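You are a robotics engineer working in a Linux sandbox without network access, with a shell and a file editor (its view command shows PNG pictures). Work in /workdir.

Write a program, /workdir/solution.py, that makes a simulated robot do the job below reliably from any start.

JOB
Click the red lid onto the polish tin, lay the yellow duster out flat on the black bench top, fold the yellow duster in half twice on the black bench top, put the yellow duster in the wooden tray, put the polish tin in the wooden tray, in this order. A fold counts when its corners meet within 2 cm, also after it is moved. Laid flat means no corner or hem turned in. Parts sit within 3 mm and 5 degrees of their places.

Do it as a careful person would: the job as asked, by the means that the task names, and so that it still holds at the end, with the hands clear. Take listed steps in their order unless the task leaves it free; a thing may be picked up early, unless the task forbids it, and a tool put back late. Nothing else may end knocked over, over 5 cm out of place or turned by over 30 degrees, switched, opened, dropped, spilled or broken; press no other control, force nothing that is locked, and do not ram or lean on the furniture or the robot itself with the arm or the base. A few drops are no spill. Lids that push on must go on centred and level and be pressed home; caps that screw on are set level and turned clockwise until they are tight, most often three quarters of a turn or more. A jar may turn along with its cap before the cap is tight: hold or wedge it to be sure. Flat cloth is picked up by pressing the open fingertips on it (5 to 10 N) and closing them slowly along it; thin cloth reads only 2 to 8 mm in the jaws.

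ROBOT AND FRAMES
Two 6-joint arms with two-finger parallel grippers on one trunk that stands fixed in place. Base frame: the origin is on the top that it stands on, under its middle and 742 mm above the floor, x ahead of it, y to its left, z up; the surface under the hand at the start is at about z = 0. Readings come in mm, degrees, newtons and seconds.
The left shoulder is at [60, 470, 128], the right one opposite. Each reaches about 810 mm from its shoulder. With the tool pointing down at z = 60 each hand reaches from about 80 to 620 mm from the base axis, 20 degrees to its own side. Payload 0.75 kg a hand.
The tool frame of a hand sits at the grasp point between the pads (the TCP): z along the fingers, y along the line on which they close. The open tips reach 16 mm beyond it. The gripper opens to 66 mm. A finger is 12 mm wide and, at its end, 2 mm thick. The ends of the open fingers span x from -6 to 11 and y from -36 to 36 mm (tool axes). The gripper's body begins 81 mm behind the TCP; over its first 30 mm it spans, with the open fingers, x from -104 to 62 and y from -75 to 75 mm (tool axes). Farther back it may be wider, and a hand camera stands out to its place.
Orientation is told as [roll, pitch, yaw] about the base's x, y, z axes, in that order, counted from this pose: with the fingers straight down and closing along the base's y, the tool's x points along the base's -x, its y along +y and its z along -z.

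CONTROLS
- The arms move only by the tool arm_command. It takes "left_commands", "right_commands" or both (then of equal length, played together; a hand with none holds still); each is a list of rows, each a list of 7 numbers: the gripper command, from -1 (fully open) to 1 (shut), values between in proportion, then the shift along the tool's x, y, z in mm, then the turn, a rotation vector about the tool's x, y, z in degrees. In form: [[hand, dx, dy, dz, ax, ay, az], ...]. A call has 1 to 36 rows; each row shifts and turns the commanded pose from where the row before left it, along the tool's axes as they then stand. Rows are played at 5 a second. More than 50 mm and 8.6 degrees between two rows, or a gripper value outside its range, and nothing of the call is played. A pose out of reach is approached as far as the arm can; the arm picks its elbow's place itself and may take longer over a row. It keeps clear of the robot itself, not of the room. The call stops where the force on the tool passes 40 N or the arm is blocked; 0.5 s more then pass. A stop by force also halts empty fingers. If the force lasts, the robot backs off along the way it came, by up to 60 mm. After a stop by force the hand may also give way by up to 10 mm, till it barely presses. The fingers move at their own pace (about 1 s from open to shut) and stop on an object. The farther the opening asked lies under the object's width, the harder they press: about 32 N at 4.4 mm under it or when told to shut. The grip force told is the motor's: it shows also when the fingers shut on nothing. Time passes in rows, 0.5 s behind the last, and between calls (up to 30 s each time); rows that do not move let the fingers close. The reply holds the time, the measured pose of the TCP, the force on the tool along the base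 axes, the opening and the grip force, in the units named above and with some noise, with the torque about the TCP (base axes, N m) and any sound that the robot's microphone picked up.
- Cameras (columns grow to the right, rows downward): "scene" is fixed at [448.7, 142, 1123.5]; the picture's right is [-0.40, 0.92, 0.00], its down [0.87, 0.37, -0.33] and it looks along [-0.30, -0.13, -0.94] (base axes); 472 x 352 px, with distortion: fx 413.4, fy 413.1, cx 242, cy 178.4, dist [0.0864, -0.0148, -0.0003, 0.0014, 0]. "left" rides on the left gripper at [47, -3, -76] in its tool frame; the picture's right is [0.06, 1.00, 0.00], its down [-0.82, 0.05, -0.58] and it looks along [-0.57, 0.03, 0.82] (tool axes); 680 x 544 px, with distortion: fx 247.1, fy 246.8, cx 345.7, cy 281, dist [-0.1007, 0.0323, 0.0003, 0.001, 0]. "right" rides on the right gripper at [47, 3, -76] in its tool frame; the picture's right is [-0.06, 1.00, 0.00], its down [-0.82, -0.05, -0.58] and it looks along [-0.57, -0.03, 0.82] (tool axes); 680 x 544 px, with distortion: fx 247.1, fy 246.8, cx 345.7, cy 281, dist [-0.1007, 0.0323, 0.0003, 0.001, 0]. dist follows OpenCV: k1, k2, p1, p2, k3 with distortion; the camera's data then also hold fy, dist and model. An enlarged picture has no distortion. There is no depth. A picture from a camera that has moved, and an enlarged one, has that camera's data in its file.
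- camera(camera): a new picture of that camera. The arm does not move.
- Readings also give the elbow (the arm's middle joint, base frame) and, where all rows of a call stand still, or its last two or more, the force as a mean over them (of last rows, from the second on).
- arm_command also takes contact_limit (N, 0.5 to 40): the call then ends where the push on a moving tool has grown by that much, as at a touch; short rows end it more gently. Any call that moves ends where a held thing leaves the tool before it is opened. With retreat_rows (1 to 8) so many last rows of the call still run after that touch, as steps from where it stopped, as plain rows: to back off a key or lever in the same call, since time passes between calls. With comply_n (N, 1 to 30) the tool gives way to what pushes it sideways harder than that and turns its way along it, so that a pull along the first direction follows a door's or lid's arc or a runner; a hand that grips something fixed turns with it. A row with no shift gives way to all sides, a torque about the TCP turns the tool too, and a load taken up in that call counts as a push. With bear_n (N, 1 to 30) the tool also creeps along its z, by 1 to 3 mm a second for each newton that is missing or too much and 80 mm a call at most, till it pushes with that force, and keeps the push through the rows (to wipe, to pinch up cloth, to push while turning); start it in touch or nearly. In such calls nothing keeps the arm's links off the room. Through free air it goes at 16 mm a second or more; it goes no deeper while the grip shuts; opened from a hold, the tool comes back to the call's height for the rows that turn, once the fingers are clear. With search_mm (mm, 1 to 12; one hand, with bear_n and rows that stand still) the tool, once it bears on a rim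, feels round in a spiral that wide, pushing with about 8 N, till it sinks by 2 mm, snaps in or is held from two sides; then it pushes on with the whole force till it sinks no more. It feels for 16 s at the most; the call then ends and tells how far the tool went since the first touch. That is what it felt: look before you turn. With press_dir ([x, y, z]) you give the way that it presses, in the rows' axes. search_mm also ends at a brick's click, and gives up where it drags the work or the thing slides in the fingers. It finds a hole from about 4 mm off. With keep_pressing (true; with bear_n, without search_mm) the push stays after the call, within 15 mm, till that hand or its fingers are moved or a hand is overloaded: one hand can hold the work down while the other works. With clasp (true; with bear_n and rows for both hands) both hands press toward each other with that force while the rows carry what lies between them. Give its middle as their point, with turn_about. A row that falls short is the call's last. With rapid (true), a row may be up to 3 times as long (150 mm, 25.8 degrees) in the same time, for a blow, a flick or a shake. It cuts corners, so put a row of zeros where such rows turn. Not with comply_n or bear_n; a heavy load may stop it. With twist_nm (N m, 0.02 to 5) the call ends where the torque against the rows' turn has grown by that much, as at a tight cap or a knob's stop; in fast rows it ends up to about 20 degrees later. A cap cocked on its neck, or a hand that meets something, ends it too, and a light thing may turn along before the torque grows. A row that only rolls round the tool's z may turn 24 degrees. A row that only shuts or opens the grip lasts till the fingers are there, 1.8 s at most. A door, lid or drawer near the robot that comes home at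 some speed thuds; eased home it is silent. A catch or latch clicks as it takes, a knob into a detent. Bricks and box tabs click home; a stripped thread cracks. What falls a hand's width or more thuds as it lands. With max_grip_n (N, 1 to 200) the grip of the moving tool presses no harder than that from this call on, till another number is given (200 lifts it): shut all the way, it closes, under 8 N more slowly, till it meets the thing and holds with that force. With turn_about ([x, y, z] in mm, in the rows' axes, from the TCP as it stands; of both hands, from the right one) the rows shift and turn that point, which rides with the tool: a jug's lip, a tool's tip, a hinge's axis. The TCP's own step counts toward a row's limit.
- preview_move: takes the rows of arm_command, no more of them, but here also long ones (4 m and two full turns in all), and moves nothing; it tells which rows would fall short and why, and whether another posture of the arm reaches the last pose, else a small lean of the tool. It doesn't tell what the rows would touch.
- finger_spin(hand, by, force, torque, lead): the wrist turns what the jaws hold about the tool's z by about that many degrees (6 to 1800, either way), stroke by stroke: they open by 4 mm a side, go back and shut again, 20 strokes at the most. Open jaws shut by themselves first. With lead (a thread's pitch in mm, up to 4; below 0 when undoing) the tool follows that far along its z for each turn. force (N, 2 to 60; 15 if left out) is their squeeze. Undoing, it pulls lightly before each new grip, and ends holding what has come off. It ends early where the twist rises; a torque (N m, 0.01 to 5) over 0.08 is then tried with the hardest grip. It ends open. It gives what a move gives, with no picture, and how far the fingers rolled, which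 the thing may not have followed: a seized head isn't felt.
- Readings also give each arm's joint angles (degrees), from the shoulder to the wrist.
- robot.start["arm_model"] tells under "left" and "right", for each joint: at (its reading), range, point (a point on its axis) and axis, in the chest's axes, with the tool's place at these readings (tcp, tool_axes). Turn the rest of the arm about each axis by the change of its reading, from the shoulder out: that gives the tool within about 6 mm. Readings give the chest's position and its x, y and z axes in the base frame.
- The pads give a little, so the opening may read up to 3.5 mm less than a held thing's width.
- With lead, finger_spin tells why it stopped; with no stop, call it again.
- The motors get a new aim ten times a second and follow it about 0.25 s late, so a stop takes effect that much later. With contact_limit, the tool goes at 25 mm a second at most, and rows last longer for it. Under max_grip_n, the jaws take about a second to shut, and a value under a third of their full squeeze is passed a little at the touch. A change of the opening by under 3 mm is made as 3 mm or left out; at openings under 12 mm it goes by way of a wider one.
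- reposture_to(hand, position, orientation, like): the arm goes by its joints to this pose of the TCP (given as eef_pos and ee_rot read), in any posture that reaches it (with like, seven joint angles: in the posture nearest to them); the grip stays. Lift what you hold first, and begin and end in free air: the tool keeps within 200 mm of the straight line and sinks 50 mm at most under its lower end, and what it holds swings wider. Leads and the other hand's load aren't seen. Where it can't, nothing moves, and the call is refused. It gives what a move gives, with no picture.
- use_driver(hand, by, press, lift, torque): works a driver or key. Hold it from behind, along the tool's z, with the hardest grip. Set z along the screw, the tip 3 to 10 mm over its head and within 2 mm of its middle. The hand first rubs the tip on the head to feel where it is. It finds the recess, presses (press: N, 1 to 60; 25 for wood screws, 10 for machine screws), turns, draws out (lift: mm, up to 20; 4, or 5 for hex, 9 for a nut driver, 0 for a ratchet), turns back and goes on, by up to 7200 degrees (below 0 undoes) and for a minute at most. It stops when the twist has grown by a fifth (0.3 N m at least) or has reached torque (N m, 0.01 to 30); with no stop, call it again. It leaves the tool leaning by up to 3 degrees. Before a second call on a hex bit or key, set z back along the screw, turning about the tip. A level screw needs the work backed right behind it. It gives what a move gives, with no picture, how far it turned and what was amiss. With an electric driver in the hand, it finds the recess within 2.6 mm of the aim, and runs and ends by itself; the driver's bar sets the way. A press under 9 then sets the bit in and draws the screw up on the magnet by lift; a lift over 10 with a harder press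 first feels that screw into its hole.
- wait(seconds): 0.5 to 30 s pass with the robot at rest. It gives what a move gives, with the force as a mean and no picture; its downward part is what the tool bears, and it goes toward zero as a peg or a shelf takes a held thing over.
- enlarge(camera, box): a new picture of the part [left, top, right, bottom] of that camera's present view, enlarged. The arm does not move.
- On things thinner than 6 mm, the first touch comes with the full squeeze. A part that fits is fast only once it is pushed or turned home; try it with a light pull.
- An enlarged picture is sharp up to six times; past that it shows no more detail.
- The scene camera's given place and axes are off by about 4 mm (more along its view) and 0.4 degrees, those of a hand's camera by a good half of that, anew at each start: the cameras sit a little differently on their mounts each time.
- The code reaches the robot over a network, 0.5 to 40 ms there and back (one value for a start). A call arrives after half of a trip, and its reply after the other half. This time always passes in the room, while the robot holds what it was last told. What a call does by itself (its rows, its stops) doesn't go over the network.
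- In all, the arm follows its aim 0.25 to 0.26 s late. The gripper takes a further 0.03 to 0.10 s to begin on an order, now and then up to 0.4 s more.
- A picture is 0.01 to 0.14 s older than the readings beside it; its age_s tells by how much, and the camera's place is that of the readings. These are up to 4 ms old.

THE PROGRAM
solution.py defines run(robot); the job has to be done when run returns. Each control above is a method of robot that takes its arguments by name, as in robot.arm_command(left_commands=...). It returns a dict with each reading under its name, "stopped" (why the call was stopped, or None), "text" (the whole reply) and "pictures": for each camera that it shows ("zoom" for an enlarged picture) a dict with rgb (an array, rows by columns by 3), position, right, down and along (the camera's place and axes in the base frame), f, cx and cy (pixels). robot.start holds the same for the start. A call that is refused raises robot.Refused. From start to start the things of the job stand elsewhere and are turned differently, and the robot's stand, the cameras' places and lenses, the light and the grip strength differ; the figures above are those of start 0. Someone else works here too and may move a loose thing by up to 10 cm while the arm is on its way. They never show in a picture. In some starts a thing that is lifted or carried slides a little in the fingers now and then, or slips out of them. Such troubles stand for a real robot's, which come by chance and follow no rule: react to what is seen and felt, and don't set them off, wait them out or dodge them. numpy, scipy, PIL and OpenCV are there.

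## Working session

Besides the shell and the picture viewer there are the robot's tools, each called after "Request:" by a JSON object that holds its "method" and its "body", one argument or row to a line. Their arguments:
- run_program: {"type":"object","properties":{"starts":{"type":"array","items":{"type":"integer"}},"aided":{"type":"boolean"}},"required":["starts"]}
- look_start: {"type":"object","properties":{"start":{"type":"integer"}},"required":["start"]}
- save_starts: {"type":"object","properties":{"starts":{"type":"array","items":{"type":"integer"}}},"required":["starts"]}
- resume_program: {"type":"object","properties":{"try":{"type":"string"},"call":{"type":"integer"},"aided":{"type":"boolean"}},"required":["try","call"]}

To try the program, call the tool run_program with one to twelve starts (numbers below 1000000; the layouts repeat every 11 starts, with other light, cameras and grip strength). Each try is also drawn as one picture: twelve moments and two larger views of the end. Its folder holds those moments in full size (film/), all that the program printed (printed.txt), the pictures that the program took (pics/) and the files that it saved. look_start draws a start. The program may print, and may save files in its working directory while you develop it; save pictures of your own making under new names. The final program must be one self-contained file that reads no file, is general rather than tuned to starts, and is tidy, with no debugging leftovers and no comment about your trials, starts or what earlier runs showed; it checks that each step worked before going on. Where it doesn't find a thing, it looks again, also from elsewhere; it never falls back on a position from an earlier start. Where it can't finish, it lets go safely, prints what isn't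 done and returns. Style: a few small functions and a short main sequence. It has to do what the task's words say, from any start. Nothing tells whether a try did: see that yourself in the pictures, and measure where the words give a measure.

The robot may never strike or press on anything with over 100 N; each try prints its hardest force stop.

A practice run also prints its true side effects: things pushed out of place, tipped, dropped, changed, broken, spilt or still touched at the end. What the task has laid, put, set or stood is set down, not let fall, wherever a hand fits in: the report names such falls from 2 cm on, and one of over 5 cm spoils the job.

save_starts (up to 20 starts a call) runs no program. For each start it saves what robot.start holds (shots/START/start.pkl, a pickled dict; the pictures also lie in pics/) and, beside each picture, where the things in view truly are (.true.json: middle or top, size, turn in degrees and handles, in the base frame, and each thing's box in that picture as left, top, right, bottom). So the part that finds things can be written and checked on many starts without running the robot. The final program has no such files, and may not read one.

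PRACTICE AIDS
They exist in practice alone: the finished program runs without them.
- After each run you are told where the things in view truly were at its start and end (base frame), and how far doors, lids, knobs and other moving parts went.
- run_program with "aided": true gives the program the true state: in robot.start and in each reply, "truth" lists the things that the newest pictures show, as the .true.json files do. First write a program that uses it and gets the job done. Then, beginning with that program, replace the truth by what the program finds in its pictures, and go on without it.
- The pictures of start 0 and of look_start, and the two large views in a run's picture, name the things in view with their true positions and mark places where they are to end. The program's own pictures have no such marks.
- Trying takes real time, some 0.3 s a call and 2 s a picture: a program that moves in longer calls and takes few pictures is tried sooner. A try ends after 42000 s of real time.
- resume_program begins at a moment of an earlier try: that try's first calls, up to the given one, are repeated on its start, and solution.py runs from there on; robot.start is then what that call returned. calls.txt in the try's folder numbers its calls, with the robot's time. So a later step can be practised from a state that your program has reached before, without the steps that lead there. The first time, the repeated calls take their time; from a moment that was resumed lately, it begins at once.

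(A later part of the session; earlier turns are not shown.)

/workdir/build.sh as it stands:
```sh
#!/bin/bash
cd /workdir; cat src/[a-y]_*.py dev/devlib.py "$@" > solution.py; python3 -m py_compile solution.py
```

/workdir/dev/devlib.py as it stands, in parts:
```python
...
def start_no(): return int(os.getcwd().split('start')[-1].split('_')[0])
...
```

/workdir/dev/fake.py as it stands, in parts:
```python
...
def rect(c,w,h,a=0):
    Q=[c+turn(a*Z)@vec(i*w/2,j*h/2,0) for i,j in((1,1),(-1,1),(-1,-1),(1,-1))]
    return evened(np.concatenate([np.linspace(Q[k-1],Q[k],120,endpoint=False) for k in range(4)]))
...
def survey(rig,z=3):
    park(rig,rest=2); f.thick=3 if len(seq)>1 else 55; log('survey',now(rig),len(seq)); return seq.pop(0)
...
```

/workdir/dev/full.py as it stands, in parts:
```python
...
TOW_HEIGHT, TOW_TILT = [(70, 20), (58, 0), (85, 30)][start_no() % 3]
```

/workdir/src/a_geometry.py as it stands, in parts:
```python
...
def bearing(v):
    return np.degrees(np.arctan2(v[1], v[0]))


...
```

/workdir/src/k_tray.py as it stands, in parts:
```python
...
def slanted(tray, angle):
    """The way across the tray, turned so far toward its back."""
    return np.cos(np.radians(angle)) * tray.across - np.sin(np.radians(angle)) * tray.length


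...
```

```bash
cd /workdir; cat src/i_flatten.py src/j_fold.py
```

```text
# ---------------------------------------------------------------- laying the duster out

def fetch(rig, points, height):
    """Grab the heap where it is nearest to the free bench and draw it out there. Where the hand has left it."""
    hand, s = rig.near, side(rig.near)
    inner = min(20, 0.2 * np.sqrt(area(points)))
    spots = [spot for spot in Map(points.mean(0), 200, 5).places.reshape(-1, 3) if depth(points, spot) > inner]
    spot = min(spots, key=lambda spot: abs(spot[0] - 230) + 0.3 * abs(spot[1] - 200 * s) + 5 * max(0, 150 - norm(spot + 25 * X)))
    yaw, toward = (0, -140 * s) if spot[0] < 30 else (outward(hand, spot),) * 2
    pose = first(pose for lean in range(24, 60, 4) for pose in [tipped(at(spot, height), aim(yaw, lean, toward))] if reachable(hand, *pose))
    if pose is None:
        raise Trouble("the duster is out of reach")
    porch = vec(np.clip(spot[0], 80, 400), 230 * s, 220), aim(bearing(-pose[1][:, 0]))
    rig.swing({hand: porch})
    rig.move({hand: [backed(pose, 130)]})
    if undisturbed(rig):
        rig.move({hand: [pose]}, pace=25)
        rig.grip([hand], 0)
    rig.move({hand: [backed(pose, 130), raised(porch, 110)]}, pace=35)
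    if rig.opening[hand] == 0 and holds_cloth(rig, hand):
        trail(rig, hand, vec(240, 400 * s, 380), vec(240, 10 * s, 0))
    return vec(240, 10 * s, 0)


def draw_out(rig, points, held, pinch):
    """Hang the duster from a corner, or else from the tip farthest from where it was last held. Where the hand has left it."""
    hand, s = rig.near, side(rig.near)
    found, likeness = kinks(points)
    worth = norm(points[found] - held) * (0.3 + likeness) * (bends(points, 16)[found] > 0)
    poses = (reaching(hand, spot, yaw, (yaw, yaw + 180), range(0, 48, 2))
             for tip in points[found[np.argsort(-worth)]]
             for closing in bearing(points[norm(points - tip) < 45].mean(0) - tip) + vec(0, 45, -45)
             for spot in [pinch_spot(points, tip, closing, pinch.opening, 2)] if spot is not None
             for yaw in yaws_for(hand, spot, closing)[:1])
    pose = first(poses)
    if pose is None:
        return fetch(rig, points, 6)
    hover(rig, {hand: pose}, pinch.opening)
    if not pinch_up(rig, {hand: pose}, pinch):
        let_go(rig, [hand])
        return held
    trail(rig, hand, vec(135, -10 * s, 425), vec(360, 410 * s, 0))
    return vec(360, 410 * s, 0)


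def sheet_drape(rig, edge, way):
    """How the duster is lifted by an edge and laid down along a way.

    Backward its tail is drawn up over the bench's front. Forward the held corners are let go beyond it, where they hang out.
    """
    outside = unit(np.cross(edge.b - edge.a, Z))
    head, drag = (BACK, 70) if way[0] < 0 else (BACK + SIDE + OVERHANG, 24 + OVERHANG)
    touch = vec(head, (LANE + edge.length / 2) * side(rig.near), 0) - (SIDE + drag) * way
    return Drape((edge.a + edge.b) / 2, outside, wrap(bearing(way) - bearing(outside)), touch, SIDE, drag, 0, SWEEP)


def choices(rig, points, laid, repeats):
    """Each edge with each way of laying it down and their worth, the best first.

    A short edge that was held last is seldom a hem, and a turned-in hem stays in as long as it runs along the way.
    """
    found = []
    for edge in edges(points):
        for way, weight in ((-X, BACKWARD), (X, 1.0)):
            drape = sheet_drape(rig, edge, way)
            weight *= np.interp(edge.length, (270, 300), (0.35, 0.8)) if drape.facing @ laid > 0.85 else 1
            weight *= 0.75 ** repeats if abs(drape.twist) < 45 else 1
            found += [(edge.worth * weight, edge, drape)] * int(abs(drape.twist) < 125)
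    return sorted(found, key=lambda choice: -choice[0])


def plan_sheet(rig, points, edge, drape, opening, margin):
    """The poses of both hands, which close along the corners' diagonals where they can; None if that is out of reach."""
    ends = sorted((edge.a, edge.b), key=lambda end: side(rig.near) * (turn(drape.twist * Z) @ end)[1])
    plan = {}
    for hand, end in zip((rig.far, rig.near), ends):
        plan[hand] = first(plan_hand(hand, drape, spot, closing, yaw, opening, 1 + (edge.length - norm(edge.b - edge.a)) / 2)
                           for slant in (45, 65, 90, -45, 0)
                           for closing in [bearing(drape.facing) + slant * np.sign(np.cross(drape.facing, end - drape.middle)[2])]
                           for spot in [pinch_spot(points, end, closing, opening, margin)] if spot is not None
                           for yaw in yaws_for(hand, spot, closing))
        if plan[hand] is None:
            return None
    return plan, drape


def lift_and_lay(rig, plan, pinch):
    """Pinch the cloth with both hands and lay it down as planned. True if both held."""
    poses = {hand: plan[hand][0] for hand in HANDS}
    hover(rig, poses, pinch.opening, 1.5)
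    if undisturbed(rig) and pinch_up(rig, poses, pinch):
        lay_down(rig, plan)
        return True
    let_go(rig, HANDS)
    return False


def pull(hand, points, tip, way, fence):
    """The pose in which the shut fingers press just inside a tip of the outline, and the way; None if they cannot draw it so."""
    spot = tip + 10 * unit(points[norm(points - tip) < 16].mean(0) - tip)
    poses = (touching(spot, aim(yaw, lean)) for lean in sorted(range(-48, 49, 6), key=abs) for yaw in outward(hand, spot) + vec(0, 45, -45, 90, -90))
    return first(((point, rot), way) for point, rot in poses
                 if spot[0] < FRONT and all(has_room(p, rot, fence) and reachable(hand, p, rot) for p in (point, point + way, point - 60 * rot[:, 2])))


def corner_pulls(rig, points):
    """For each hand, the pull on its corner that lies farthest short of its place; none unless all four tips show."""
    square, bend, found = whole_square(points), bends(points, 12), {}
    for hand, pair in by_hand(rig, square).items():
        short = 6
        for corner in pair:
            out = unit(corner - square.mean(0))
            k = (points @ out - 100 * (np.abs((points - corner) @ np.cross(out, Z)) > 16)).argmax()
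            way = corner - points[k]
            if bend[k] < 45 or norm(way) > 55:
                return {}
            option = pull(hand, points, points[k], way + 8 * out, (square.mean(0), side(hand) * Y))
            if option and way @ out > short:
                short, found[hand] = way @ out, option
    return found


def tail_pulls(rig, points):
    """The pulls on the rear corners that bring the duster back from over the bench's front."""
    tips = {hand: points[(points @ (side(hand) * Y - X)).argmax()] for hand in HANDS}
    way, middle = (BACK - 4 - points[:, 0].min()) * X, sum(tips.values()) / 2
    if abs(tips["left"][1] - tips["right"][1]) < 170:
        found = {rig.near: pull(rig.near, points, points[points[:, 0].argmin()], way, None)}
    else:
        found = {hand: pull(hand, points, tip, way + 4 * side(hand) * Y, (middle, side(hand) * Y)) for hand, tip in tips.items()}
    return found if all(found.values()) else {}


def tug(rig, pulls):
    """Press the shut fingers on tips of the duster and draw these along the bench."""
    hover(rig, {hand: pose for hand, (pose, _) in pulls.items()}, 0.0, 1.5)
    if undisturbed(rig):
        rig.move({hand: [raised(pose, 2)] for hand, (pose, _) in pulls.items()}, pace=8)
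        shares = np.r_[0, 0, 0, np.linspace(0, 1, 4 + int(max(norm(way) for _, way in pulls.values()) / 12))]
        rig.nudge({hand: [(point + share * way, rot) for share in shares] for hand, ((point, rot), way) in pulls.items()}, **pressing(rig, pulls, 4))
    rig.lift(pulls, 60)


def bring_over(rig, points):
    """Pinch the duster where it lies on the tray's side, and draw it out on the free bench."""
    hand, s = rig.far, side(rig.near)
    spots = Map(points.mean(0), 80, 8).places.reshape(-1, 3)
    spot = max(spots, key=lambda spot: depth(points, spot))
    pose = reaching(hand, at(spot, FLOOR), outward(hand, spot))
    if pose is None:
        raise Trouble("the duster is out of reach")
    hover(rig, {hand: raised(pose, 30)}, 56, 6)
    if undisturbed(rig) and pinch_up(rig, {hand: pose}, Pinch(56, 12)):
        trail(rig, hand, vec(260, -30 * s, 340), vec(260, 170 * s, 0))
    else:
        let_go(rig, [hand])


def slides(rig, points, done):
    """The pulls along the bench that the duster needs before it is judged, given how many it has had since it was lifted."""
    if done == 0 and points[:, 0].max() > FRONT and points[:, 0].min() > BACK + 30:
        return tail_pulls(rig, points)
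    return corner_pulls(rig, points) if done < 3 and cover(points) > 0.9 else {}


def lay_out(rig):
    """Hang the duster from ever better tips and edges till it lies flat. Its outline."""
    held, laid, drawn, misses, repeats, slid = np.zeros(3), np.zeros(3), False, 0, 0, 0
    for number in range(80):
        points = survey(rig)
        pulls = slides(rig, points, slid) if number else {}
        slid = (slid + 1) * bool(pulls)
        if pulls:
            tug(rig, pulls)
            continue
        if number and is_flat(points):
            return points
        if points[:, 1].mean() * side(rig.far) > 60:
            bring_over(rig, points)
            continue
        if not 60 < points[:, 0].mean() < 400:
            held, laid, drawn = fetch(rig, survey(rig, 20), 11 - 3 * (number % 3)), np.zeros(3), False
            continue
        pinch = Pinch(OPENING + 3 * (misses % 4), 11 + 2 * (misses % 3))
        least = 0.03 if drawn or cover(points) > 0.6 else 0.3
        found = first(plan_sheet(rig, points, edge, drape, pinch.opening, MARGIN + 2 * (misses % 4))
                      for worth, edge, drape in choices(rig, points, laid, repeats)[misses // 3:][:8] if worth > least)
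        if found is None:
            before, held = held, draw_out(rig, points, held, pinch)
            laid, drawn, misses, repeats = np.zeros(3), held is not before, (misses + 1) * (held is before), 0
        elif lift_and_lay(rig, found[0], pinch):
            laid = turn(found[1].twist * Z) @ found[1].facing
            held, drawn, misses, repeats = found[1].touch + SIDE * laid, False, 0, (repeats + 1) * (abs(found[1].twist) < 45)
        else:
            misses += 1
    raise Trouble("the duster does not come to lie flat")


# ---------------------------------------------------------------- folding the duster

def fold(rig, ends, insets, way, crease, drag, pinch, lean=0, stretch=0, tilt=0):
    """Pinch the cloth's middle line near both ends, lift it so that the halves hang together, and lay them along a way.

    The crease comes to lie at the given place, once the loose ends have been drawn straight over a length `drag`.
    """
    line = unit(ends[rig.near] - ends[rig.far])
    ahead = np.cross(line, Z) * np.sign(np.cross(line, Z) @ (way + 0.5 * X))
    ends = {hand: end - 3 * ahead for hand, end in ends.items()}  # the lower half takes the longer way round the crease
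    drape = Drape(sum(ends.values()) / 2, ahead, wrap(bearing(way) - bearing(ahead)), crease - (SIDE / 2 + drag) * way, SIDE / 2, drag, tilt)
    spots = {rig.far: ends[rig.far] + insets[0] * line, rig.near: ends[rig.near] - insets[1] * line}
    plan = {hand: first(plan_hand(hand, drape, spot, bearing(ahead), yaw, pinch.opening, stretch, lean)
                        for yaw in yaws_for(hand, spot, bearing(ahead))) for hand, spot in spots.items()}
    return all(plan.values()) and lift_and_lay(rig, plan, pinch)


def crossing(points, spot, line):
    """Where the outline is met on the way from a spot inside it along a line."""
    ahead, aside = (points - spot) @ line, (points - spot) @ np.cross(line, Z)
    return spot + np.median(ahead[(np.abs(aside) < 25) & (ahead > 0)]) * line


def fold_once(rig, points):
    """Fold the flat duster into a strip whose crease faces the tray."""
    s, pairs = side(rig.near), by_hand(rig, squared(points))
    middle, line = sum(pairs.values()).mean(0) / 2, unit(pairs[rig.near].mean(0) - pairs[rig.far].mean(0))
    ends = {rig.near: crossing(points, middle, line), rig.far: crossing(points, middle, -line)}
    return fold(rig, ends, (9, 9), -s * Y, vec(BACK + SIDE / 2 + 4, 13 * s, 0), 50, Pinch(44, 10))


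def fold_again(rig, points):
    """Fold the strip into a square whose new crease faces the robot. The middle line stands square on the strip's open edge."""
    s, (a, b) = side(rig.near), by_hand(rig, corners(points))[rig.near]
    line = unit(np.cross(a - b, Z)) * np.sign(np.cross(a - b, Z)[1] * s)
    middle = (a + b) / 2 - SIDE / 4 * line
    ends = {rig.near: crossing(points, middle, line), rig.far: crossing(points, middle, -line)}
    return fold(rig, ends, (10, 14), -X, vec(170, (13 + SIDE / 4) * s, 0), 165, Pinch(46, 21, 28), lean=30, stretch=-4, tilt=12)


def is_strip(points):
    return is_folded(points, SIDE, SIDE / 2)


def is_packet(points):
    return is_folded(points, SIDE / 2, SIDE / 2)


def fold_twice(rig, points):
    """Make both folds, trying again where a pinch has left the duster as it was. Its outline, or None if a fold went wrong."""
    for step, before, after in ((fold_once, is_flat, is_strip), (fold_again, is_strip, is_packet)):
        for _ in range(4):
            step(rig, points)
            points = survey(rig, 6)
            if not before(points):
                break
        if not after(points):
            return None
    return points
```

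```bash
cd /workdir; cat src/k_tray.py src/l_main.py; cat dev/devlib.py dev/full.py dev/e20.py dev/fake.py
```

```text
# ---------------------------------------------------------------- the tray

FLOOR, INNER = 6.0, vec(153, 113)  # the height of the tray's floor, and half its inner length and width
Tray = namedtuple("Tray", "middle length across")  # `length` points ahead, `across` away from where the duster is folded
# The way of the duster's closed corner from the rim on: along and across the tray from the duster's place, height, and the duster's slant.
COURSE = ((68, -114, 56, 25), (35, -45, 56, 25), (-7, 46, FLOOR + 30, 30), (-57, 71, FLOOR + 9, 42))


def locate_tray(rig):
    park(rig)
    middle, angle = search(rig, find_tray, "tray")
    length = heading(angle) * np.sign(heading(angle)[0])
    return Tray(middle, length, np.cross(length, Z) * side(rig.near))


def room_in(tray, points):
    """How far the outermost of the points lies inside the tray's walls."""
    return (INNER - np.abs((points - tray.middle) @ np.column_stack([tray.length, tray.across]))).min()


def corner_toward(points, way):
    """The way from the middle of a square outline to that corner which lies most nearly along a given way."""
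    quad = corners(points)
    return max(unit(quad - quad.mean(0)), key=lambda diagonal: diagonal @ way)


def slanted(tray, angle):
    """The way across the tray, turned so far toward its back."""
    return np.cos(np.radians(angle)) * tray.across - np.sin(np.radians(angle)) * tray.length


def steer(rig, hand, start, goal, twist):
    """Press the open fingers on the folded duster, and slide it to a goal while turning it by `twist`."""
    yaw, count = outward(hand, goal) - twist / 2, int(max(abs(twist) / 7, norm(goal - start) / 12)) + 2
    path = [tipped(start + share * (goal - start) + 4 * Z, aim(yaw + share * twist)) for share in np.r_[0, 0, 0, 0, np.linspace(0, 1, count)]]
    if not (reachable(hand, *path[0]) and reachable(hand, *path[-1])):
        raise Trouble("the folded duster is out of reach")
    hover(rig, {hand: raised(path[0], 8)}, WIDEST, 6)
    if undisturbed(rig):
        rig.move({hand: [path[0]]}, pace=8)
        rig.nudge({hand: path}, bear_n=5)
    rig.lift([hand], 60)


def tow(rig, points, out, tray, slot, bite):
    """Shut the fingers across the closed corner, which takes all four layers, and draw the duster over the rim."""
    hand, reach = rig.far, points @ out
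    tip = points[reach > reach.max() - bite].mean(0)
    spot = tip + (reach.max() - bite - tip @ out) * out
    stops = [(spot, out), (spot + 15 * out + 48 * Z, out)]
    stops += [(at(slot + along * tray.length + across * tray.across, z), slanted(tray, angle)) for along, across, z, angle in COURSE]
    poses = [reaching(hand, place, bearing(-way), (bearing(-way), bearing(way)), range(0, 48, 2)) for place, way in stops]
    if not all(poses):
        raise Trouble("the tray is out of reach")
    hover(rig, {hand: poses[0]}, WIDEST, 1.5)
    if undisturbed(rig) and pinch_up(rig, {hand: poses[0]}, Pinch(WIDEST, 6)):
        rig.move({hand: poses[1:]}, pace=16)
    let_go(rig, [hand], 36)


def slide_into_tray(rig, points):
    """Bring the folded duster into one end of the tray. True if it lies there, still folded."""
    closed = side(rig.far) * Y - X
    for attempt in range(8):
        tray = locate_tray(rig)
        if room_in(tray, points) > -2:
            return True
        slot = tray.middle + 38 * np.sign(150.5 - tray.middle[0]) * tray.length
        berth = slot + 129 * tray.length - 246 * tray.across
        middle, closed = corners(points).mean(0), corner_toward(points, closed)
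        twist = wrap(bearing(slanted(tray, 25)) - bearing(closed))
        if room_in(tray, middle) > 0:
            steer(rig, rig.far, at(middle, FLOOR), at(slot, FLOOR), 0)
        elif abs(twist) > 12 or norm(berth - middle) > 25:
            steer(rig, min(HANDS, key=lambda hand: max(norm(at(place, 0) - SHOULDER[hand]) for place in (middle, berth))), middle, berth, twist)
            closed = slanted(tray, 25)
        else:
            tow(rig, points, closed, tray, slot, 26 + attempt)
        points = survey(rig, 10)
        if not is_packet(points):
            break
    return False


def pack_tin(rig):
    """Stand the tin in the free end of the tray; the near hand first passes it to where the far one can reach it."""
    for _ in range(8):
        tray, tin, points = locate_tray(rig), find_tin(rig), survey(rig, 10)
        if room_in(tray, tin) > 22:
            return
        if norm((tin - SHOULDER[rig.far])[:2]) < 565:
            places = [tray.middle + along * tray.length + across * tray.across for along in (-108, 108) for across in (-45, 0, 45)]
            move_tin(rig, rig.far, tin, at(min(places, key=lambda place: depth(points, place)), FLOOR), 44)
        else:
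            move_tin(rig, rig.near, tin, vec(260, 25 * side(rig.near), 0), 12)
    raise Trouble("the tin is not in the tray")


# ---------------------------------------------------------------- the job

def pack_duster(rig):
    """Lay the duster out, fold it twice and put it in the tray, beginning anew wherever the folds are spoilt."""
    clear_bench(rig)
    for _ in range(8):
        packet = fold_twice(rig, lay_out(rig))
        if packet is not None and slide_into_tray(rig, packet):
            return
    raise Trouble("the folds do not come out well")


def give_up(rig):
    """Bring whatever is held down to the bench, and let go of it."""
    for hand in HANDS:
        point, rot = rig.pose(hand)
        if rig.opening[hand] == 0 and holds_cloth(rig, hand):
            rig.move({hand: [(at(point, TIP + 3), rot)]}, pace=8, contact_limit=8)
            rig.grip([hand], WIDEST)


STEPS = (("the lid is not on the tin", close_tin),
         ("the duster is not folded and in the tray", pack_duster),
         ("the tin is not in the tray", pack_tin))


def run(robot):
    rig, left = Rig(robot), list(STEPS)
    try:
        get_ready(rig)
        while left:
            left[0][1](rig)
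            left.pop(0)
    except (Trouble, robot.Refused) as trouble:
        print(f"Stopped, as {trouble}:", "; ".join(name for name, _ in left))
        give_up(rig)
    park(rig)


import pickle, time, os, json, glob
np.set_printoptions(precision=1, suppress=True, linewidth=200)
T0 = time.time(); N = [0]
def log(*a):
    with open('log.txt', 'a') as f: print(*a, file=f)
def start_no(): return int(os.getcwd().split('start')[-1].split('_')[0])
def run_no(): return int(os.getcwd().split('/')[-1][:3]) if 'runs' in os.getcwd() else 0
def now(rig): return f"t={rig.reading['time_s']:.0f}"
def truth(rig, name):
    return ([x for x in rig.reading.get('truth', []) if x['name'] == name and ('centre' in x or 'bench' in name)] + [None])[0]
def true_corners(rig):
    d = truth(rig, 'yellow duster'); return None if d is None else np.array(d['own_corners'])
def dust(rig, tag=''):
    d = truth(rig, 'yellow duster')
    if d is None: return log('   duster', tag)
    C = np.array(d['own_corners']); D = norm(C[:, None] - C); pairs = min(max(D[0, 1], D[2, 3]), max(D[0, 3], D[1, 2]))
    log('   duster', tag, np.int32(C).tolist(), 'open', d['lies_open'], 'top', d['top_z'], f'pairs {pairs:.0f} all {D.max():.0f} xy {norm(C[:, None, :2] - C[:, :2]).max():.0f}')
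def show(rig, tag, hands=HANDS):
    for h in hands:
        p, R = rig.pose(h)
        log(f"   {tag} {now(rig)} {h} tip={fingertips((p, R))} z={np.round(R[:,2],2).tolist()} F={rig.reading[h+'_ft_force']} w={rig.width(h)} q={rig.joints(h)} {rig.reading['stopped'] or ''}")
def keep(name, pic):
    pickle.dump(pic, open(f'k_{name}.pkl', 'wb')); cv2.imwrite(f'k_{name}.png', pic['rgb'][..., ::-1]); return pic
def hooked(name, owner=None):
    def wrapper(f):
        if owner: old = getattr(owner, name); setattr(owner, name, lambda *a, **k: f(old, *a, **k))
        else: old = globals()[name]; globals()[name] = lambda *a, **k: f(old, *a, **k)
    return wrapper
def told(name):
    @hooked(name)
    def _(old, rig, *a, **k):
        log(f'> {name} {now(rig)}', *[x if not isinstance(x, np.ndarray) or x.size < 4 else '.' for x in a if not isinstance(x, dict)]); out = old(rig, *a, **k)
        if isinstance(out, (bool, np.bool_)): log(f'< {name} {out}')
        return out
@hooked('look_at', Rig)
def _(old, rig, *a): rig.last = old(rig, *a); return rig.last
@hooked('send', Rig)
def _(old, rig, rows, **k):
    ok = old(rig, rows, **k)
    if not ok: log('   STOP', now(rig), rig.reading['stopped'], {h: (fingertips(rig.pose(h)), rig.reading[h + '_ft_force']) for h in rows})
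    return ok
@hooked('survey')
def _(old, rig, *a):
    points = old(rig, *a); N[0] += 1; keep(f'{N[0]:02d}lie', rig.last); q = corners(points)
    if 'truth' in rig.reading: rig.look('scene')
    dust(rig, f"LIE {N[0]} {now(rig)} cover={cover(points):.3f} sides={sides(q)} frame={sides(frame(points))[:2]}")
    pickle.dump((points, truth(rig, 'yellow duster'), rig.calibration.values), open(f't_{N[0]:02d}lie.pkl', 'wb')); return points
@hooked('pinch_up')
def _(old, rig, poses, pinch):
    out = old(rig, poses, pinch)
    log(f'   pinch {now(rig)} {tuple(pinch)} {out}', *[f"{h} at {fingertips(p)[:2]} closing {bearing(p[1][:, 1]):.0f} lean {np.degrees(np.arccos(-p[1][2, 2])):.0f} w={rig.width(h)}" for h, p in poses.items()]); return out
@hooked('calibrate')
def _(old, rig):
    f = [x for x in sorted(glob.glob(f'/workdir/runs/*_start{start_no()}/cal.pkl')) if int(x.split('/')[3][:3]) >= 7]
    if f: rig.calibration = Calibration(pickle.load(open(f[-1], 'rb'))[1])
    else: old(rig); pickle.dump((None, rig.calibration.values), open('cal.pkl', 'wb'))
def begin(robot):
    rig = Rig(robot); rig.near, rig.far = HANDS if start_no() % 11 == 7 else HANDS[::-1]; calibrate(rig); return rig
CAP = 950
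for name in 'put_lid_on press_lid move_tin fetch draw_out fold_once fold_again steer tow slide_into_tray'.split(): told(name)
@hooked('survey')
def _(old, rig, *a):
    if rig.reading['time_s'] > CAP: raise Trouble('time is up')
    return old(rig, *a)
@hooked('plan_sheet')
def _(old, rig, points, edge, drape, *a):
    out = old(rig, points, edge, drape, *a)
    if out: log(f"> sheet {'-x' if drape.drag > 50 else '+x'} twist {drape.twist:.0f} length {edge.length:.0f} worth {edge.worth:.2f}")
    return out
@hooked('undisturbed')
def _(old, rig):
    out = old(rig)
    if not out: log('   DISTURBED', now(rig))
    return out
@hooked('locate_tray')
def _(old, rig):
    t = old(rig); log('   tray', t.middle, round(bearing(t.length)), (truth(rig, 'wooden tray') or {}).get('centre')); return t
@hooked('find_tin')
def _(old, rig):
    t = old(rig); log('   tin', now(rig), t, (truth(rig, 'polish tin lid') or {}).get('centre')); return t
@hooked('follow')
def _(old, rig, paths, pace, rest=0):
    old(rig, paths, pace, rest)
    if rest and norm(np.subtract(*[p[-1][0] for p in paths.values()])) < 400: keep(f'{N[0]:02d}hang', rig.look(rig.near)); dust(rig, f'hang w={[rig.width(h) for h in HANDS]}')
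TOW_HEIGHT, TOW_TILT = [(70, 20), (58, 0), (85, 30)][start_no() % 3]
@hooked('rock')
def _(old, rig, angles, press):
    out = old(rig, angles, press)
    log("   rock", [(h, round(float(a), 2), round(float(z), 2), round(float(np.degrees(rig.pose(h)[1][2, 1])), 2), round(float(unit(np.cross(rig.pose(h)[1][:, 1], Z)) @ rig.reading[h + "_torque"]), 2)) for (h, a), z in zip(angles.items(), out)]); return out
@hooked('follow')
def _(old, rig, paths, pace, rest=0):
    old(rig, paths, pace, rest); dust(rig, f'hang w={[rig.width(h) for h in HANDS]}')
    if not rest: keep(f'{N[0]:02d}end', rig.look(rig.near)); dust(rig, 'end')
told('tug')
def one(rig, points, way, facing):
    found = first(plan_sheet(rig, points, edge, drape, 44, 4) for w, edge, drape in choices(rig, points, np.zeros(3), 0) if drape.facing @ facing > 0.8 and (turn(drape.twist * Z) @ drape.facing) @ way > 0.8)
    log('round', way, found is not None, now(rig)); log(lift_and_lay(rig, found[0], Pinch(44, 11))); return survey(rig)
def run(robot):
    global SWEEP
    rig = begin(robot)
    points = survey(rig)
    points = one(rig, points, X, X)
    p = tail_pulls(rig, points); log(p)
    tug(rig, p); points = survey(rig); log('flat', is_flat(points))
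    SWEEP = 14
    points = one(rig, points, -X, -X); log('flat', is_flat(points))
    p = corner_pulls(rig, points); log(p)
    if p: tug(rig, p); points = survey(rig); log('flat', is_flat(points))
@hooked('press_and_shut')
def _(old, rig, draws, pinch):
    old(rig, draws, pinch); log('   draws', draws); show(rig, 'shut', draws); rig.look('scene'); dust(rig, 'shut')
"""dry run: an ideal arm without physics, to catch coding errors and poses out of reach"""
import pickle, sys, os, runpy, numpy as np, json, glob
os.makedirs('/tmp/dry_start%s'%sys.argv[1],exist_ok=True); os.chdir('/tmp/dry_start%s'%sys.argv[1]); open('log.txt','w')
S=runpy.run_path('/workdir/solution.py'); G=S['run'].__globals__; globals().update({k:v for k,v in G.items() if not k.startswith('__')})
class Fake:
    class Refused(Exception): pass
    def __init__(s,n):
        s.start=pickle.load(open(f'/workdir/shots/{n}/start.pkl','rb')); s.T=json.load(open(f'/workdir/shots/{n}/pics/000_scene.true.json'))['things']
        s.r=dict(s.start); s.r.update(text='heard: snap',stopped=None); s.P={h:(vec(*s.r[h+'_eef_pos']),Rotation.from_euler('xyz',s.r[h+'_ee_rot'],degrees=True).as_matrix()@FINGERS_DOWN) for h in HANDS}; s.q={h:inverse(h,*s.P[h]) for h in HANDS}; s.n=0; s.thick=55
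    def arm_command(s,rapid=False,**k):
        s.n+=1; json.dumps(k)
        for h in HANDS:
            rows=k.get(h+'_commands')
            if not rows: continue
            assert len(rows)<=36; p,R=s.P[h]; assert not (rapid and 'bear_n' in k)
            for r in rows:
                assert norm(vec(*r[1:4]))<=(150 if rapid else 50) and norm(vec(*r[4:]))<=(25.8 if rapid else 8.6),r
                p=p+R@r[1:4]; R=R@turn(r[4:]); q=inverse(h,p,R,s.q[h][3])
                if np.any(q<vec(-174,-104,16,-174,-104,-174)) or np.any(q>vec(172,70,170,172,125,172)) or np.abs(q-s.q[h]).max()>35: print('call',s.n,'t',round(s.r['time_s'],1),h,'LIMIT',p,q,s.q[h])
                if not has_room(p,R): print('t',round(s.r['time_s'],1),h,'TRUNK',p)
                s.q[h]=q
            s.P[h]=p,R; n=len(rows); m=-1 if h=='left' else 1
            s.r.update({h+'_eef_pos':p.tolist(),h+'_ee_rot':Rotation.from_matrix(R@FINGERS_DOWN).as_euler('xyz',degrees=True).tolist(),h+'_joint angles':[m*q[0],q[1],0,q[2],m*q[3],q[4],m*q[5]],h+'_gripper_width':max(s.thick,33*(1-rows[-1][0]))})
        s.r['time_s']+=n*0.2+0.5; return dict(s.r)
    def camera(s,camera): return dict(s.r)
    def wait(s,seconds): s.r['time_s']+=seconds; return dict(s.r)
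    def enlarge(s,camera,box): return {'pictures':{'zoom':s.start['pictures'][camera]}}
f=Fake(int(sys.argv[1])); where={t['name']:vec(*t.get('centre',t.get('top',[0,0,0]))) for t in f.T}; s=1 if int(sys.argv[1])%11==7 else -1
G['calibrate']=lambda rig:None; Rig.PLAY=np.zeros(6)
G['undisturbed']=lambda *a:True
G['find_round']=lambda pic,thing,*a,**k:(at(where.get('polish tin lid' if thing.name=='red lid' else 'polish tin',vec(300,300*s,0)),thing.top),thing.radius)
G['lid_in_hand']=lambda rig,hand,pic,held:held
old_down=G['set_down']
def set_down(rig,hand,spot,h): old_down(rig,hand,spot,h); where['polish tin']=spot
G['set_down']=set_down
old_pack=G['pack_tin']
def rect(c,w,h,a=0):
    Q=[c+turn(a*Z)@vec(i*w/2,j*h/2,0) for i,j in((1,1),(-1,1),(-1,-1),(1,-1))]
    return evened(np.concatenate([np.linspace(Q[k-1],Q[k],120,endpoint=False) for k in range(4)]))
heap=rect(at(where['yellow duster'],0),110,200); tray=G['locate_tray'](type('R',(Rig,),{'near':'left' if s>0 else 'right'})(f))
seq=[heap,heap,rect(vec(240,170*s,0),90,280,10),rect(vec(240,170*s,0),230,290,20),rect(vec(235,170*s,0),310,310,3),rect(vec(233,92*s,0),312,155,2),rect(vec(246,92*s,0),157,157,-2)]
slot=tray.middle+50*tray.length; berth=slot-246*tray.across; berth[0]=max(berth[0],145)
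seq+=[rect(berth,157,157,bearing(tray.length)),rect(slot,157,157,bearing(tray.length))]
def survey(rig,z=3):
    park(rig,rest=2); f.thick=3 if len(seq)>1 else 55; log('survey',now(rig),len(seq)); return seq.pop(0)
G['survey']=survey
S['run'](f); print('time',round(f.r['time_s']),'calls',f.n,'left',len(seq))
```

```bash
cd /workdir; cat dev/ed.py dev/fake2.py dev/e19.py dev/o17.py dev/o20.py dev/seq.py; ls runs | tail -20; nproc; free -g
```

```text
def sub(f,a,b):
    s=open(f).read(); assert s.count(a)==1,(f,a,s.count(a)); open(f,'w').write(s.replace(a,b))
def cut(f,a,b,new):
    s=open(f).read(); i=s.index(a); j=s.index(b,i) if b else len(s); open(f,'w').write(s[:i]+new+s[j:])
"""dry run of a resume experiment: argv start, then the outlines as cx,cy,w,h,angle"""
import sys; args=sys.argv[2:]; src=open('/workdir/dev/fake.py').read().replace("def survey(rig,z=3):","seq=[rect(vec(a[0],a[1],0),*a[2:]) for x in args for a in [[float(v) for v in x.split(',')]]]\ndef survey(rig,z=3):"); exec(src)
@hooked('follow')
def _(old, rig, paths, pace, rest=0):
    old(rig, paths, pace, rest); keep(f'{N[0]:02d}hang{rest}', rig.look(rig.near)); dust(rig, f'hang w={[rig.width(h) for h in HANDS]}'); show(rig, 'f')
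def run(robot):
    rig = begin(robot)
    points = survey(rig); log(fold_again(rig, points)); points = survey(rig, 6)
import sys,re,glob
run=sys.argv[1]
for d in sorted(glob.glob(f'runs/{run}_start*'),key=lambda d:int(d.split('start')[1])):
    out=[]
    for l in open(d+'/log.txt'):
        if m:=re.search(r'LIE (\d+) t=(\d+) cover=([\d.]+).*?(pairs (\d+) all (\d+) xy (\d+))?$',l):
            c=float(m[3]); out.append(f'{m[1]}:{c*100:.0f}'+(f'({m[5]},{m[6]},{m[7]})' if out and any(k in ' '.join(out[-2:]) for k in ('FOLD','STEER','TOW')) else ''))
        elif m:=re.search(r'> sheet (..) twist (-?\d+)',l): out.append(m[1][0]+('' if abs(int(m[2]))<45 else 't'))
        elif m:=re.search(r'pinch t=\d+ \(.*?\) False',l): out.append('MISS')
        elif m:=re.search(r'^> (fetch|draw_out|fold_once|fold_again|steer|tow)',l): out.append({'fetch':'F','draw_out':'D','fold_once':'FOLD1','fold_again':'FOLD2','steer':'STEER','tow':'TOW'}[m[1]])
        elif 'DISTURBED' in l: out.append('DIST')
        elif 'STOP' in l and 'row 3 (' not in l: out.append('[blk]' if 'blocked' in l else '[left]' if 'left the' in l else '[force]')
    print(d.split('start')[1],'|',' '.join(out),'\n')
import sys; sys.path.insert(0,'dev'); from seq import *
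ims=[]; run,n=sys.argv[1],int(sys.argv[2])
for k in range(1,20):
    try: pic,pts,T=load(run,n,k)
    except FileNotFoundError: break
    ims.append(top(pic,T,half=240,mid=(235,float(sys.argv[3])),step=1,label=f'{k} {cover(pts):.2f} open {T["lies_open"]}'))
ims+=sorted(f for f in glob.glob(f'runs/{run}_start{n}/k_*.png') if 'lie' not in f)
mont(ims,'v/a.png',4,480)
import sys,glob,pickle,re
sys.path.insert(0,'dev'); from mont import mont
exec(''.join(open(f).read() for f in sorted(glob.glob('src/[a-h]_*.py'))))
def load(run,n,k):
    pic=pickle.load(open(f'runs/{run}_start{n}/k_{k:02d}lie.pkl','rb')); pts,T,cal=pickle.load(open(f'runs/{run}_start{n}/t_{k:02d}lie.pkl','rb')); return pic,pts,T
def pinches(run,n,k):
    s=open(f'runs/{run}_start{n}/log.txt').read(); m=re.search(rf'LIE {k} .*?\n(.*?)(duster LIE|$)',s,re.S)
    return [(float(a),float(b),float(c),float(w)) for a,b,c,w in re.findall(r'at \[ *([-\d.]+) +([-\d.]+) *\] closing ([-\d]+) lean \d+ w=([\d.]+)',m.group(1))] if m else []
def top(pic,T=None,half=225,mid=(235,-170),step=2.2,label='',grips=(),s=1):
    C=None if T is None else np.array(T['own_corners'])
    M=Map((mid[0],mid[1]*s),half,step); im=M.draw(pic,pic['rgb'],z=3)[0][...,::-1].copy()
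    if C is not None:
        for c in C:
            p=on_level(pic,project(pic,c),3)[0]; cv2.circle(im,tuple(np.int32(M.cell(p))),int(8/step)+1,(0,255,0) if c[2]<6 else (255,0,0),1)
    for x,y,c,w in grips: cv2.line(im,*[tuple(np.int32(M.cell(vec(x,y,0)+d*heading(c)))) for d in (-20,20)],(0,0,255) if w>0.6 else (255,0,255),2)
    im=im.transpose(1,0,2)[::-1,::-1].copy()   # x up, y left
    cv2.putText(im,label,(3,14),0,0.45,(255,255,255),1); return im
if __name__=='__main__':
    run=sys.argv[1]; ims=[]; lo,hi=int(sys.argv[2]),int(sys.argv[3]); cols=min(hi-lo+1,10); w=min(2000//cols,450)
    for n in sys.argv[4:]:
        for k in range(lo,hi+1):
            try: pic,pts,T=load(run,n,k); ims.append(top(pic,T,step=450/w,label=f'{n}:{k} {cover(pts):.2f}',grips=pinches(run,n,k),s=-1 if int(n)%11==7 else 1))
            except FileNotFoundError: ims.append(np.zeros((w,w,3),np.uint8))
    mont(ims,'v/a.png',cols,w)
035_start6
035_start7
035_start8
035_start9
036_start6
037_start6
038_start0
038_start1
038_start10
038_start16
038_start2
038_start3
038_start4
038_start5
038_start6
038_start7
038_start8
038_start9
039_start6
040_start6
2
               total        used        free      shared  buff/cache   available
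Mem:               3           0           3           0           0           3
Swap:              0           0           0
```

```bash
cd /workdir; python3 - <<'E'
import sys; sys.path.insert(0,'dev'); from ed import *
cut('dev/fake.py',"slot=tray.middle+50*tray.length","def survey(rig,z=3):","""slot=tray.middle+38*np.sign(150.5-tray.middle[0])*tray.length; berth=slot+129*tray.length-246*tray.across
seq+=[rect(berth,157,157,bearing(slanted(tray,25))+45)]+[rect(slot,157,157,bearing(tray.length))]*5
print('tray',tray.middle,round(bearing(tray.length)),'berth',berth)
""")
sub('dev/fake.py',"f.thick=3 if len(seq)>1 else 55","f.thick=3 if len(seq)>5 else 55")
sub('dev/full.py',"TOW_HEIGHT, TOW_TILT = [(70, 20), (58, 0), (85, 30)][start_no() % 3]\n","")
sub('dev/full.py',"steer tow slide_into_tray'","steer tow slide_into_tray tug bring_over'")
sub('dev/full.py',"'-x' if drape.drag > 50 else '+x'","'-x' if drape.drag == 70 else '+x'")
E
./build.sh dev/full.py; for n in 0 1 2 3 4 5 6 7 8 9 10; do echo == $n; timeout 300 python3 dev/fake.py $n 2>&1 | tail -8; done
```

```text
== 0
tray [218. 226.   0.] 6 berth [334.2  -9.1   0. ]
t 114.0 left TRUNK [ 38.  -38.6 285. ]
t 114.0 left TRUNK [ 35.7 -36.1 290.1]
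t 114.0 left TRUNK [ 33.4 -33.7 295.1]
t 114.0 left TRUNK [ 31.  -31.3 300.1]
t 114.0 left TRUNK [ 28.7 -28.8 305.2]
time 252 calls 145 left 1
== 1
call 3 t 5.8 left LIMIT [324.3 935.9 239.5] [ 60.8  48.6  11.3  -1.1 120.8  59.7] [ 64.9  50.3  11.3  -1.2 119.2  63.9]
call 3 t 5.8 left LIMIT [355.1 894.9 255.4] [ 55.6  46.5  11.3  -1.1 122.9  54.5] [ 60.8  48.6  11.3  -1.1 120.8  59.7]
t 119.3 left TRUNK [ 38.  -38.6 285. ]
t 119.3 left TRUNK [ 35.7 -36.1 290.1]
t 119.3 left TRUNK [ 33.4 -33.7 295.1]
t 119.3 left TRUNK [ 31.  -31.3 300.1]
t 119.3 left TRUNK [ 28.7 -28.8 305.2]
time 258 calls 146 left 1
== 2
call 3 t 5.8 left LIMIT [297.8 946.6 226.2] [ 63.9  49.6  11.3  -1.3 120.   62.8] [ 67.8  51.2  11.3  -1.3 118.5  66.7]
call 3 t 5.8 left LIMIT [329.5 913.6 241.8] [ 59.1  47.7  11.3  -1.2 121.8  58. ] [ 63.9  49.6  11.3  -1.3 120.   62.8]
t 122.0 left TRUNK [ 38.  -38.6 285. ]
t 122.0 left TRUNK [ 35.7 -36.1 290.1]
t 122.0 left TRUNK [ 33.4 -33.7 295.1]
t 122.0 left TRUNK [ 31.  -31.3 300.1]
t 122.0 left TRUNK [ 28.7 -28.8 305.2]
time 259 calls 145 left 1
== 3
tray [ 74. 214.   0.] 4 berth [257.8 -19.8   0. ]
t 116.2 left TRUNK [ 38.  -38.6 285. ]
t 116.2 left TRUNK [ 35.7 -36.1 290.1]
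t 116.2 left TRUNK [ 33.4 -33.7 295.1]
t 116.2 left TRUNK [ 31.  -31.3 300.1]
t 116.2 left TRUNK [ 28.7 -28.8 305.2]
time 254 calls 145 left 1
== 4
tray [210. 182.   0.] -6 berth [274.8 -72.2   0. ]
t 117.2 left TRUNK [ 38.  -38.6 285. ]
t 117.2 left TRUNK [ 35.7 -36.1 290.1]
t 117.2 left TRUNK [ 33.4 -33.7 295.1]
t 117.2 left TRUNK [ 31.  -31.3 300.1]
t 117.2 left TRUNK [ 28.7 -28.8 305.2]
time 254 calls 145 left 1
== 5
tray [190. 238.   0.] 16 berth [345.3  26.6   0. ]
t 99.5 left TRUNK [ 38.  -38.6 285. ]
t 99.5 left TRUNK [ 35.7 -36.1 290.1]
t 99.5 left TRUNK [ 33.4 -33.7 295.1]
t 99.5 left TRUNK [ 31.  -31.3 300.1]
t 99.5 left TRUNK [ 28.7 -28.8 305.2]
time 237 calls 134 left 1
== 6
tray [ 70. 222.   0.] 2 berth [245.5 -18.    0. ]
t 116.0 left TRUNK [ 38.  -38.6 285. ]
t 116.0 left TRUNK [ 35.7 -36.1 290.1]
t 116.0 left TRUNK [ 33.4 -33.7 295.1]
t 116.0 left TRUNK [ 31.  -31.3 300.1]
t 116.0 left TRUNK [ 28.7 -28.8 305.2]
time 254 calls 145 left 1
== 7
tray [ 242. -250.    0.] -6 berth [358.2 -14.9   0. ]
t 103.7 right TRUNK [138.7  30.6  84.6]
t 107.0 right TRUNK [144.   32.1  79.2]
t 107.0 right TRUNK [156.4  35.6  66.6]
t 107.0 right TRUNK [168.8  39.1  54. ]
time 254 calls 141 left 1
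== 8
tray [130. 218.   0.] 6 berth [321.8  -9.2   0. ]
t 113.6 left TRUNK [ 38.  -38.6 285. ]
t 113.6 left TRUNK [ 35.7 -36.1 290.1]
t 113.6 left TRUNK [ 33.4 -33.7 295.1]
t 113.6 left TRUNK [ 31.  -31.3 300.1]
t 113.6 left TRUNK [ 28.7 -28.8 305.2]
time 252 calls 145 left 1
== 9
call 3 t 5.8 left LIMIT [324.8 937.5 241.2] [ 60.7  48.6  11.3  -0.9 120.8  59.8] [ 64.9  50.2  11.3  -0.9 119.2  63.9]
call 3 t 5.8 left LIMIT [355.6 896.4 257. ] [ 55.5  46.4  11.3  -0.8 122.9  54.6] [ 60.7  48.6  11.3  -0.9 120.8  59.8]
t 118.9 left TRUNK [ 38.  -38.6 285. ]
t 118.9 left TRUNK [ 35.7 -36.1 290.1]
t 118.9 left TRUNK [ 33.4 -33.7 295.1]
t 118.9 left TRUNK [ 31.  -31.3 300.1]
t 118.9 left TRUNK [ 28.7 -28.8 305.2]
time 257 calls 146 left 1
== 10
tray [190. 262.   0.] 8 berth [314.4  31.1   0. ]
t 116.2 left TRUNK [ 38.  -38.6 285. ]
t 116.2 left TRUNK [ 35.7 -36.1 290.1]
t 116.2 left TRUNK [ 33.4 -33.7 295.1]
t 116.2 left TRUNK [ 31.  -31.3 300.1]
t 116.2 left TRUNK [ 28.7 -28.8 305.2]
time 254 calls 145 left 1
```

```bash
cd /workdir; cat /tmp/dry_start6/log.txt | cut -c1-220; python3 dev/fake.py 6 | head -30; python3 dev/fake.py 7 | head -30;  cat /tmp/dry_start7/log.txt | cut -c1-220 | head -40
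```

```text
   tray [ 70. 222.   0.] 2 None
> put_lid_on t=4 right [1.6 0.  0. ]
< put_lid_on True
> press_lid t=23 right
< press_lid True
   tin t=31 [ 251.  -212.    38.5] None
> move_tin t=31 right [ 251.  -212.    38.5] [ 280. -540.    0.] 12
   tin t=45 [ 280.  -540.    38.5] None
survey t=45 13
survey t=45 12
> fetch t=45 . 11
survey t=68 11
> sheet +x twist -10 length 279 worth 2.24
   pinch t=81 (48, 11, 0) True left at [243.4 -61.1] closing 55 lean 26 w=3 right at [ 281.2 -271.7] closing 145 lean 26 w=3
   duster hang w=[3, 3]
survey t=97 10
> sheet +x twist -110 length 229 worth 1.83
   pinch t=116 (48, 11, 0) True left at [104.5 -97.8] closing 110 lean 4 w=3 right at [271.1 -24.5] closing -115 lean 44 w=3
   duster hang w=[3, 3]
survey t=133 9
> fold_once t=133 .
   pinch t=146 (44, 10, 0) True left at [224.4 -24.4] closing 3 lean 0 w=3 right at [ 239.6 -316. ] closing -177 lean 0 w=3
   duster hang w=[3, 3]
< fold_once True
survey t=159 8
> fold_again t=159 .
   pinch t=173 (46, 21, 28) True left at [234.1 -33.4] closing 2 lean 30 w=3 right at [ 238.1 -146.4] closing -178 lean 30 w=3
   duster hang w=[3, 3]
< fold_again True
survey t=186 7
> slide_into_tray t=186 .
   tray [ 70. 222.   0.] 2 None
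> steer t=186 right [246.1 -91.9   0. ] [245.5 -18.    0. ] -15.86508504043664
survey t=199 6
   tray [ 70. 222.   0.] 2 None
> tow t=199 . [-0.5  0.9  0. ] Tray(middle=array([ 70., 222.,   0.]), length=array([1., 0., 0.]), across=array([-0.,  1., -0.])) [108.  223.3   0. ] 27
   pinch t=211 (66.0, 6, 0) True left at [207.3  56. ] closing 27 lean 0 w=3
survey t=220 5
   tray [ 70. 222.   0.] 2 None
< slide_into_tray True
   tray [ 70. 222.   0.] 2 None
   tin t=220 [ 280.  -540.    38.5] None
survey t=220 4
> move_tin t=220 right [ 280.  -540.    38.5] [260. -25.   0.] 12
   tray [ 70. 222.   0.] 2 None
   tin t=236 [260.  -25.   38.5] None
survey t=236 3
> move_tin t=236 left [260.  -25.   38.5] [-39.5 263.2   6. ] 44
   tray [ 70. 222.   0.] 2 None
   tin t=254 [-39.5 263.2  38.5] None
survey t=254 2
tray [ 70. 222.   0.] 2 berth [245.5 -18.    0. ]
t 116.0 left TRUNK [ 38.  -38.6 285. ]
t 116.0 left TRUNK [ 35.7 -36.1 290.1]
t 116.0 left TRUNK [ 33.4 -33.7 295.1]
t 116.0 left TRUNK [ 31.  -31.3 300.1]
t 116.0 left TRUNK [ 28.7 -28.8 305.2]
time 254 calls 145 left 1
tray [ 242. -250.    0.] -6 berth [358.2 -14.9   0. ]
t 103.7 right TRUNK [138.7  30.6  84.6]
t 107.0 right TRUNK [144.   32.1  79.2]
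t 107.0 right TRUNK [156.4  35.6  66.6]
t 107.0 right TRUNK [168.8  39.1  54. ]
time 254 calls 141 left 1
   tray [ 242. -250.    0.] -6 None
> put_lid_on t=9 left [1.6 0.  0. ]
< put_lid_on True
> press_lid t=29 left
< press_lid True
   tin t=38 [100.  133.   38.5] None
> move_tin t=38 left [100.  133.   38.5] [280. 540.   0.] 12
   tin t=53 [280.  540.   38.5] None
survey t=53 13
survey t=53 12
> fetch t=53 . 11
survey t=76 11
> sheet +x twist -10 length 279 worth 2.24
   pinch t=88 (48, 11, 0) True left at [243.4 278.9] closing 55 lean 26 w=3 right at [281.2  68.3] closing 145 lean 26 w=3
   duster hang w=[3, 3]
survey t=104 10
> sheet +x twist 70 length 228 worth 1.84
   pinch t=117 (48, 11, 0) True left at [357.4  78.3] closing -25 lean 44 w=3 right at [209.4  24.2] closing 65 lean 44 w=3
   duster hang w=[3, 3]
survey t=133 9
> fold_once t=133 .
   pinch t=146 (44, 10, 0) True left at [224.4 315.6] closing 3 lean 0 w=3 right at [239.6  24. ] closing -177 lean 0 w=3
   duster hang w=[3, 3]
< fold_once True
survey t=159 8
> fold_again t=159 .
   pinch t=173 (46, 21, 28) True left at [234.  146.6] closing 2 lean 30 w=3 right at [238.   33.6] closing -178 lean 30 w=3
   duster hang w=[3, 3]
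< fold_again True
survey t=186 7
> slide_into_tray t=186 .
   tray [ 242. -250.    0.] -6 None
> steer t=186 left [246.1  92.1   0. ] [358.2 -14.9   0. ] 16.279733242170522
survey t=200 6
   tray [ 242. -250.    0.] -6 None
> tow t=200 . [-0.5 -0.9  0. ] Tray(middle=array([ 242., -250.,    0.]), length=array([ 1. , -0.1, -0. ]), across=array([-0.1, -1. ,  0. ])) [ 204.2 -246.     0. ] 27
   pinch t=212 (66.0, 6, 0) True right at [315.7 -86.5] closing 149 lean 0 w=3
survey t=221 5
   tray [ 242. -250.    0.] -6 None
< slide_into_tray True
```

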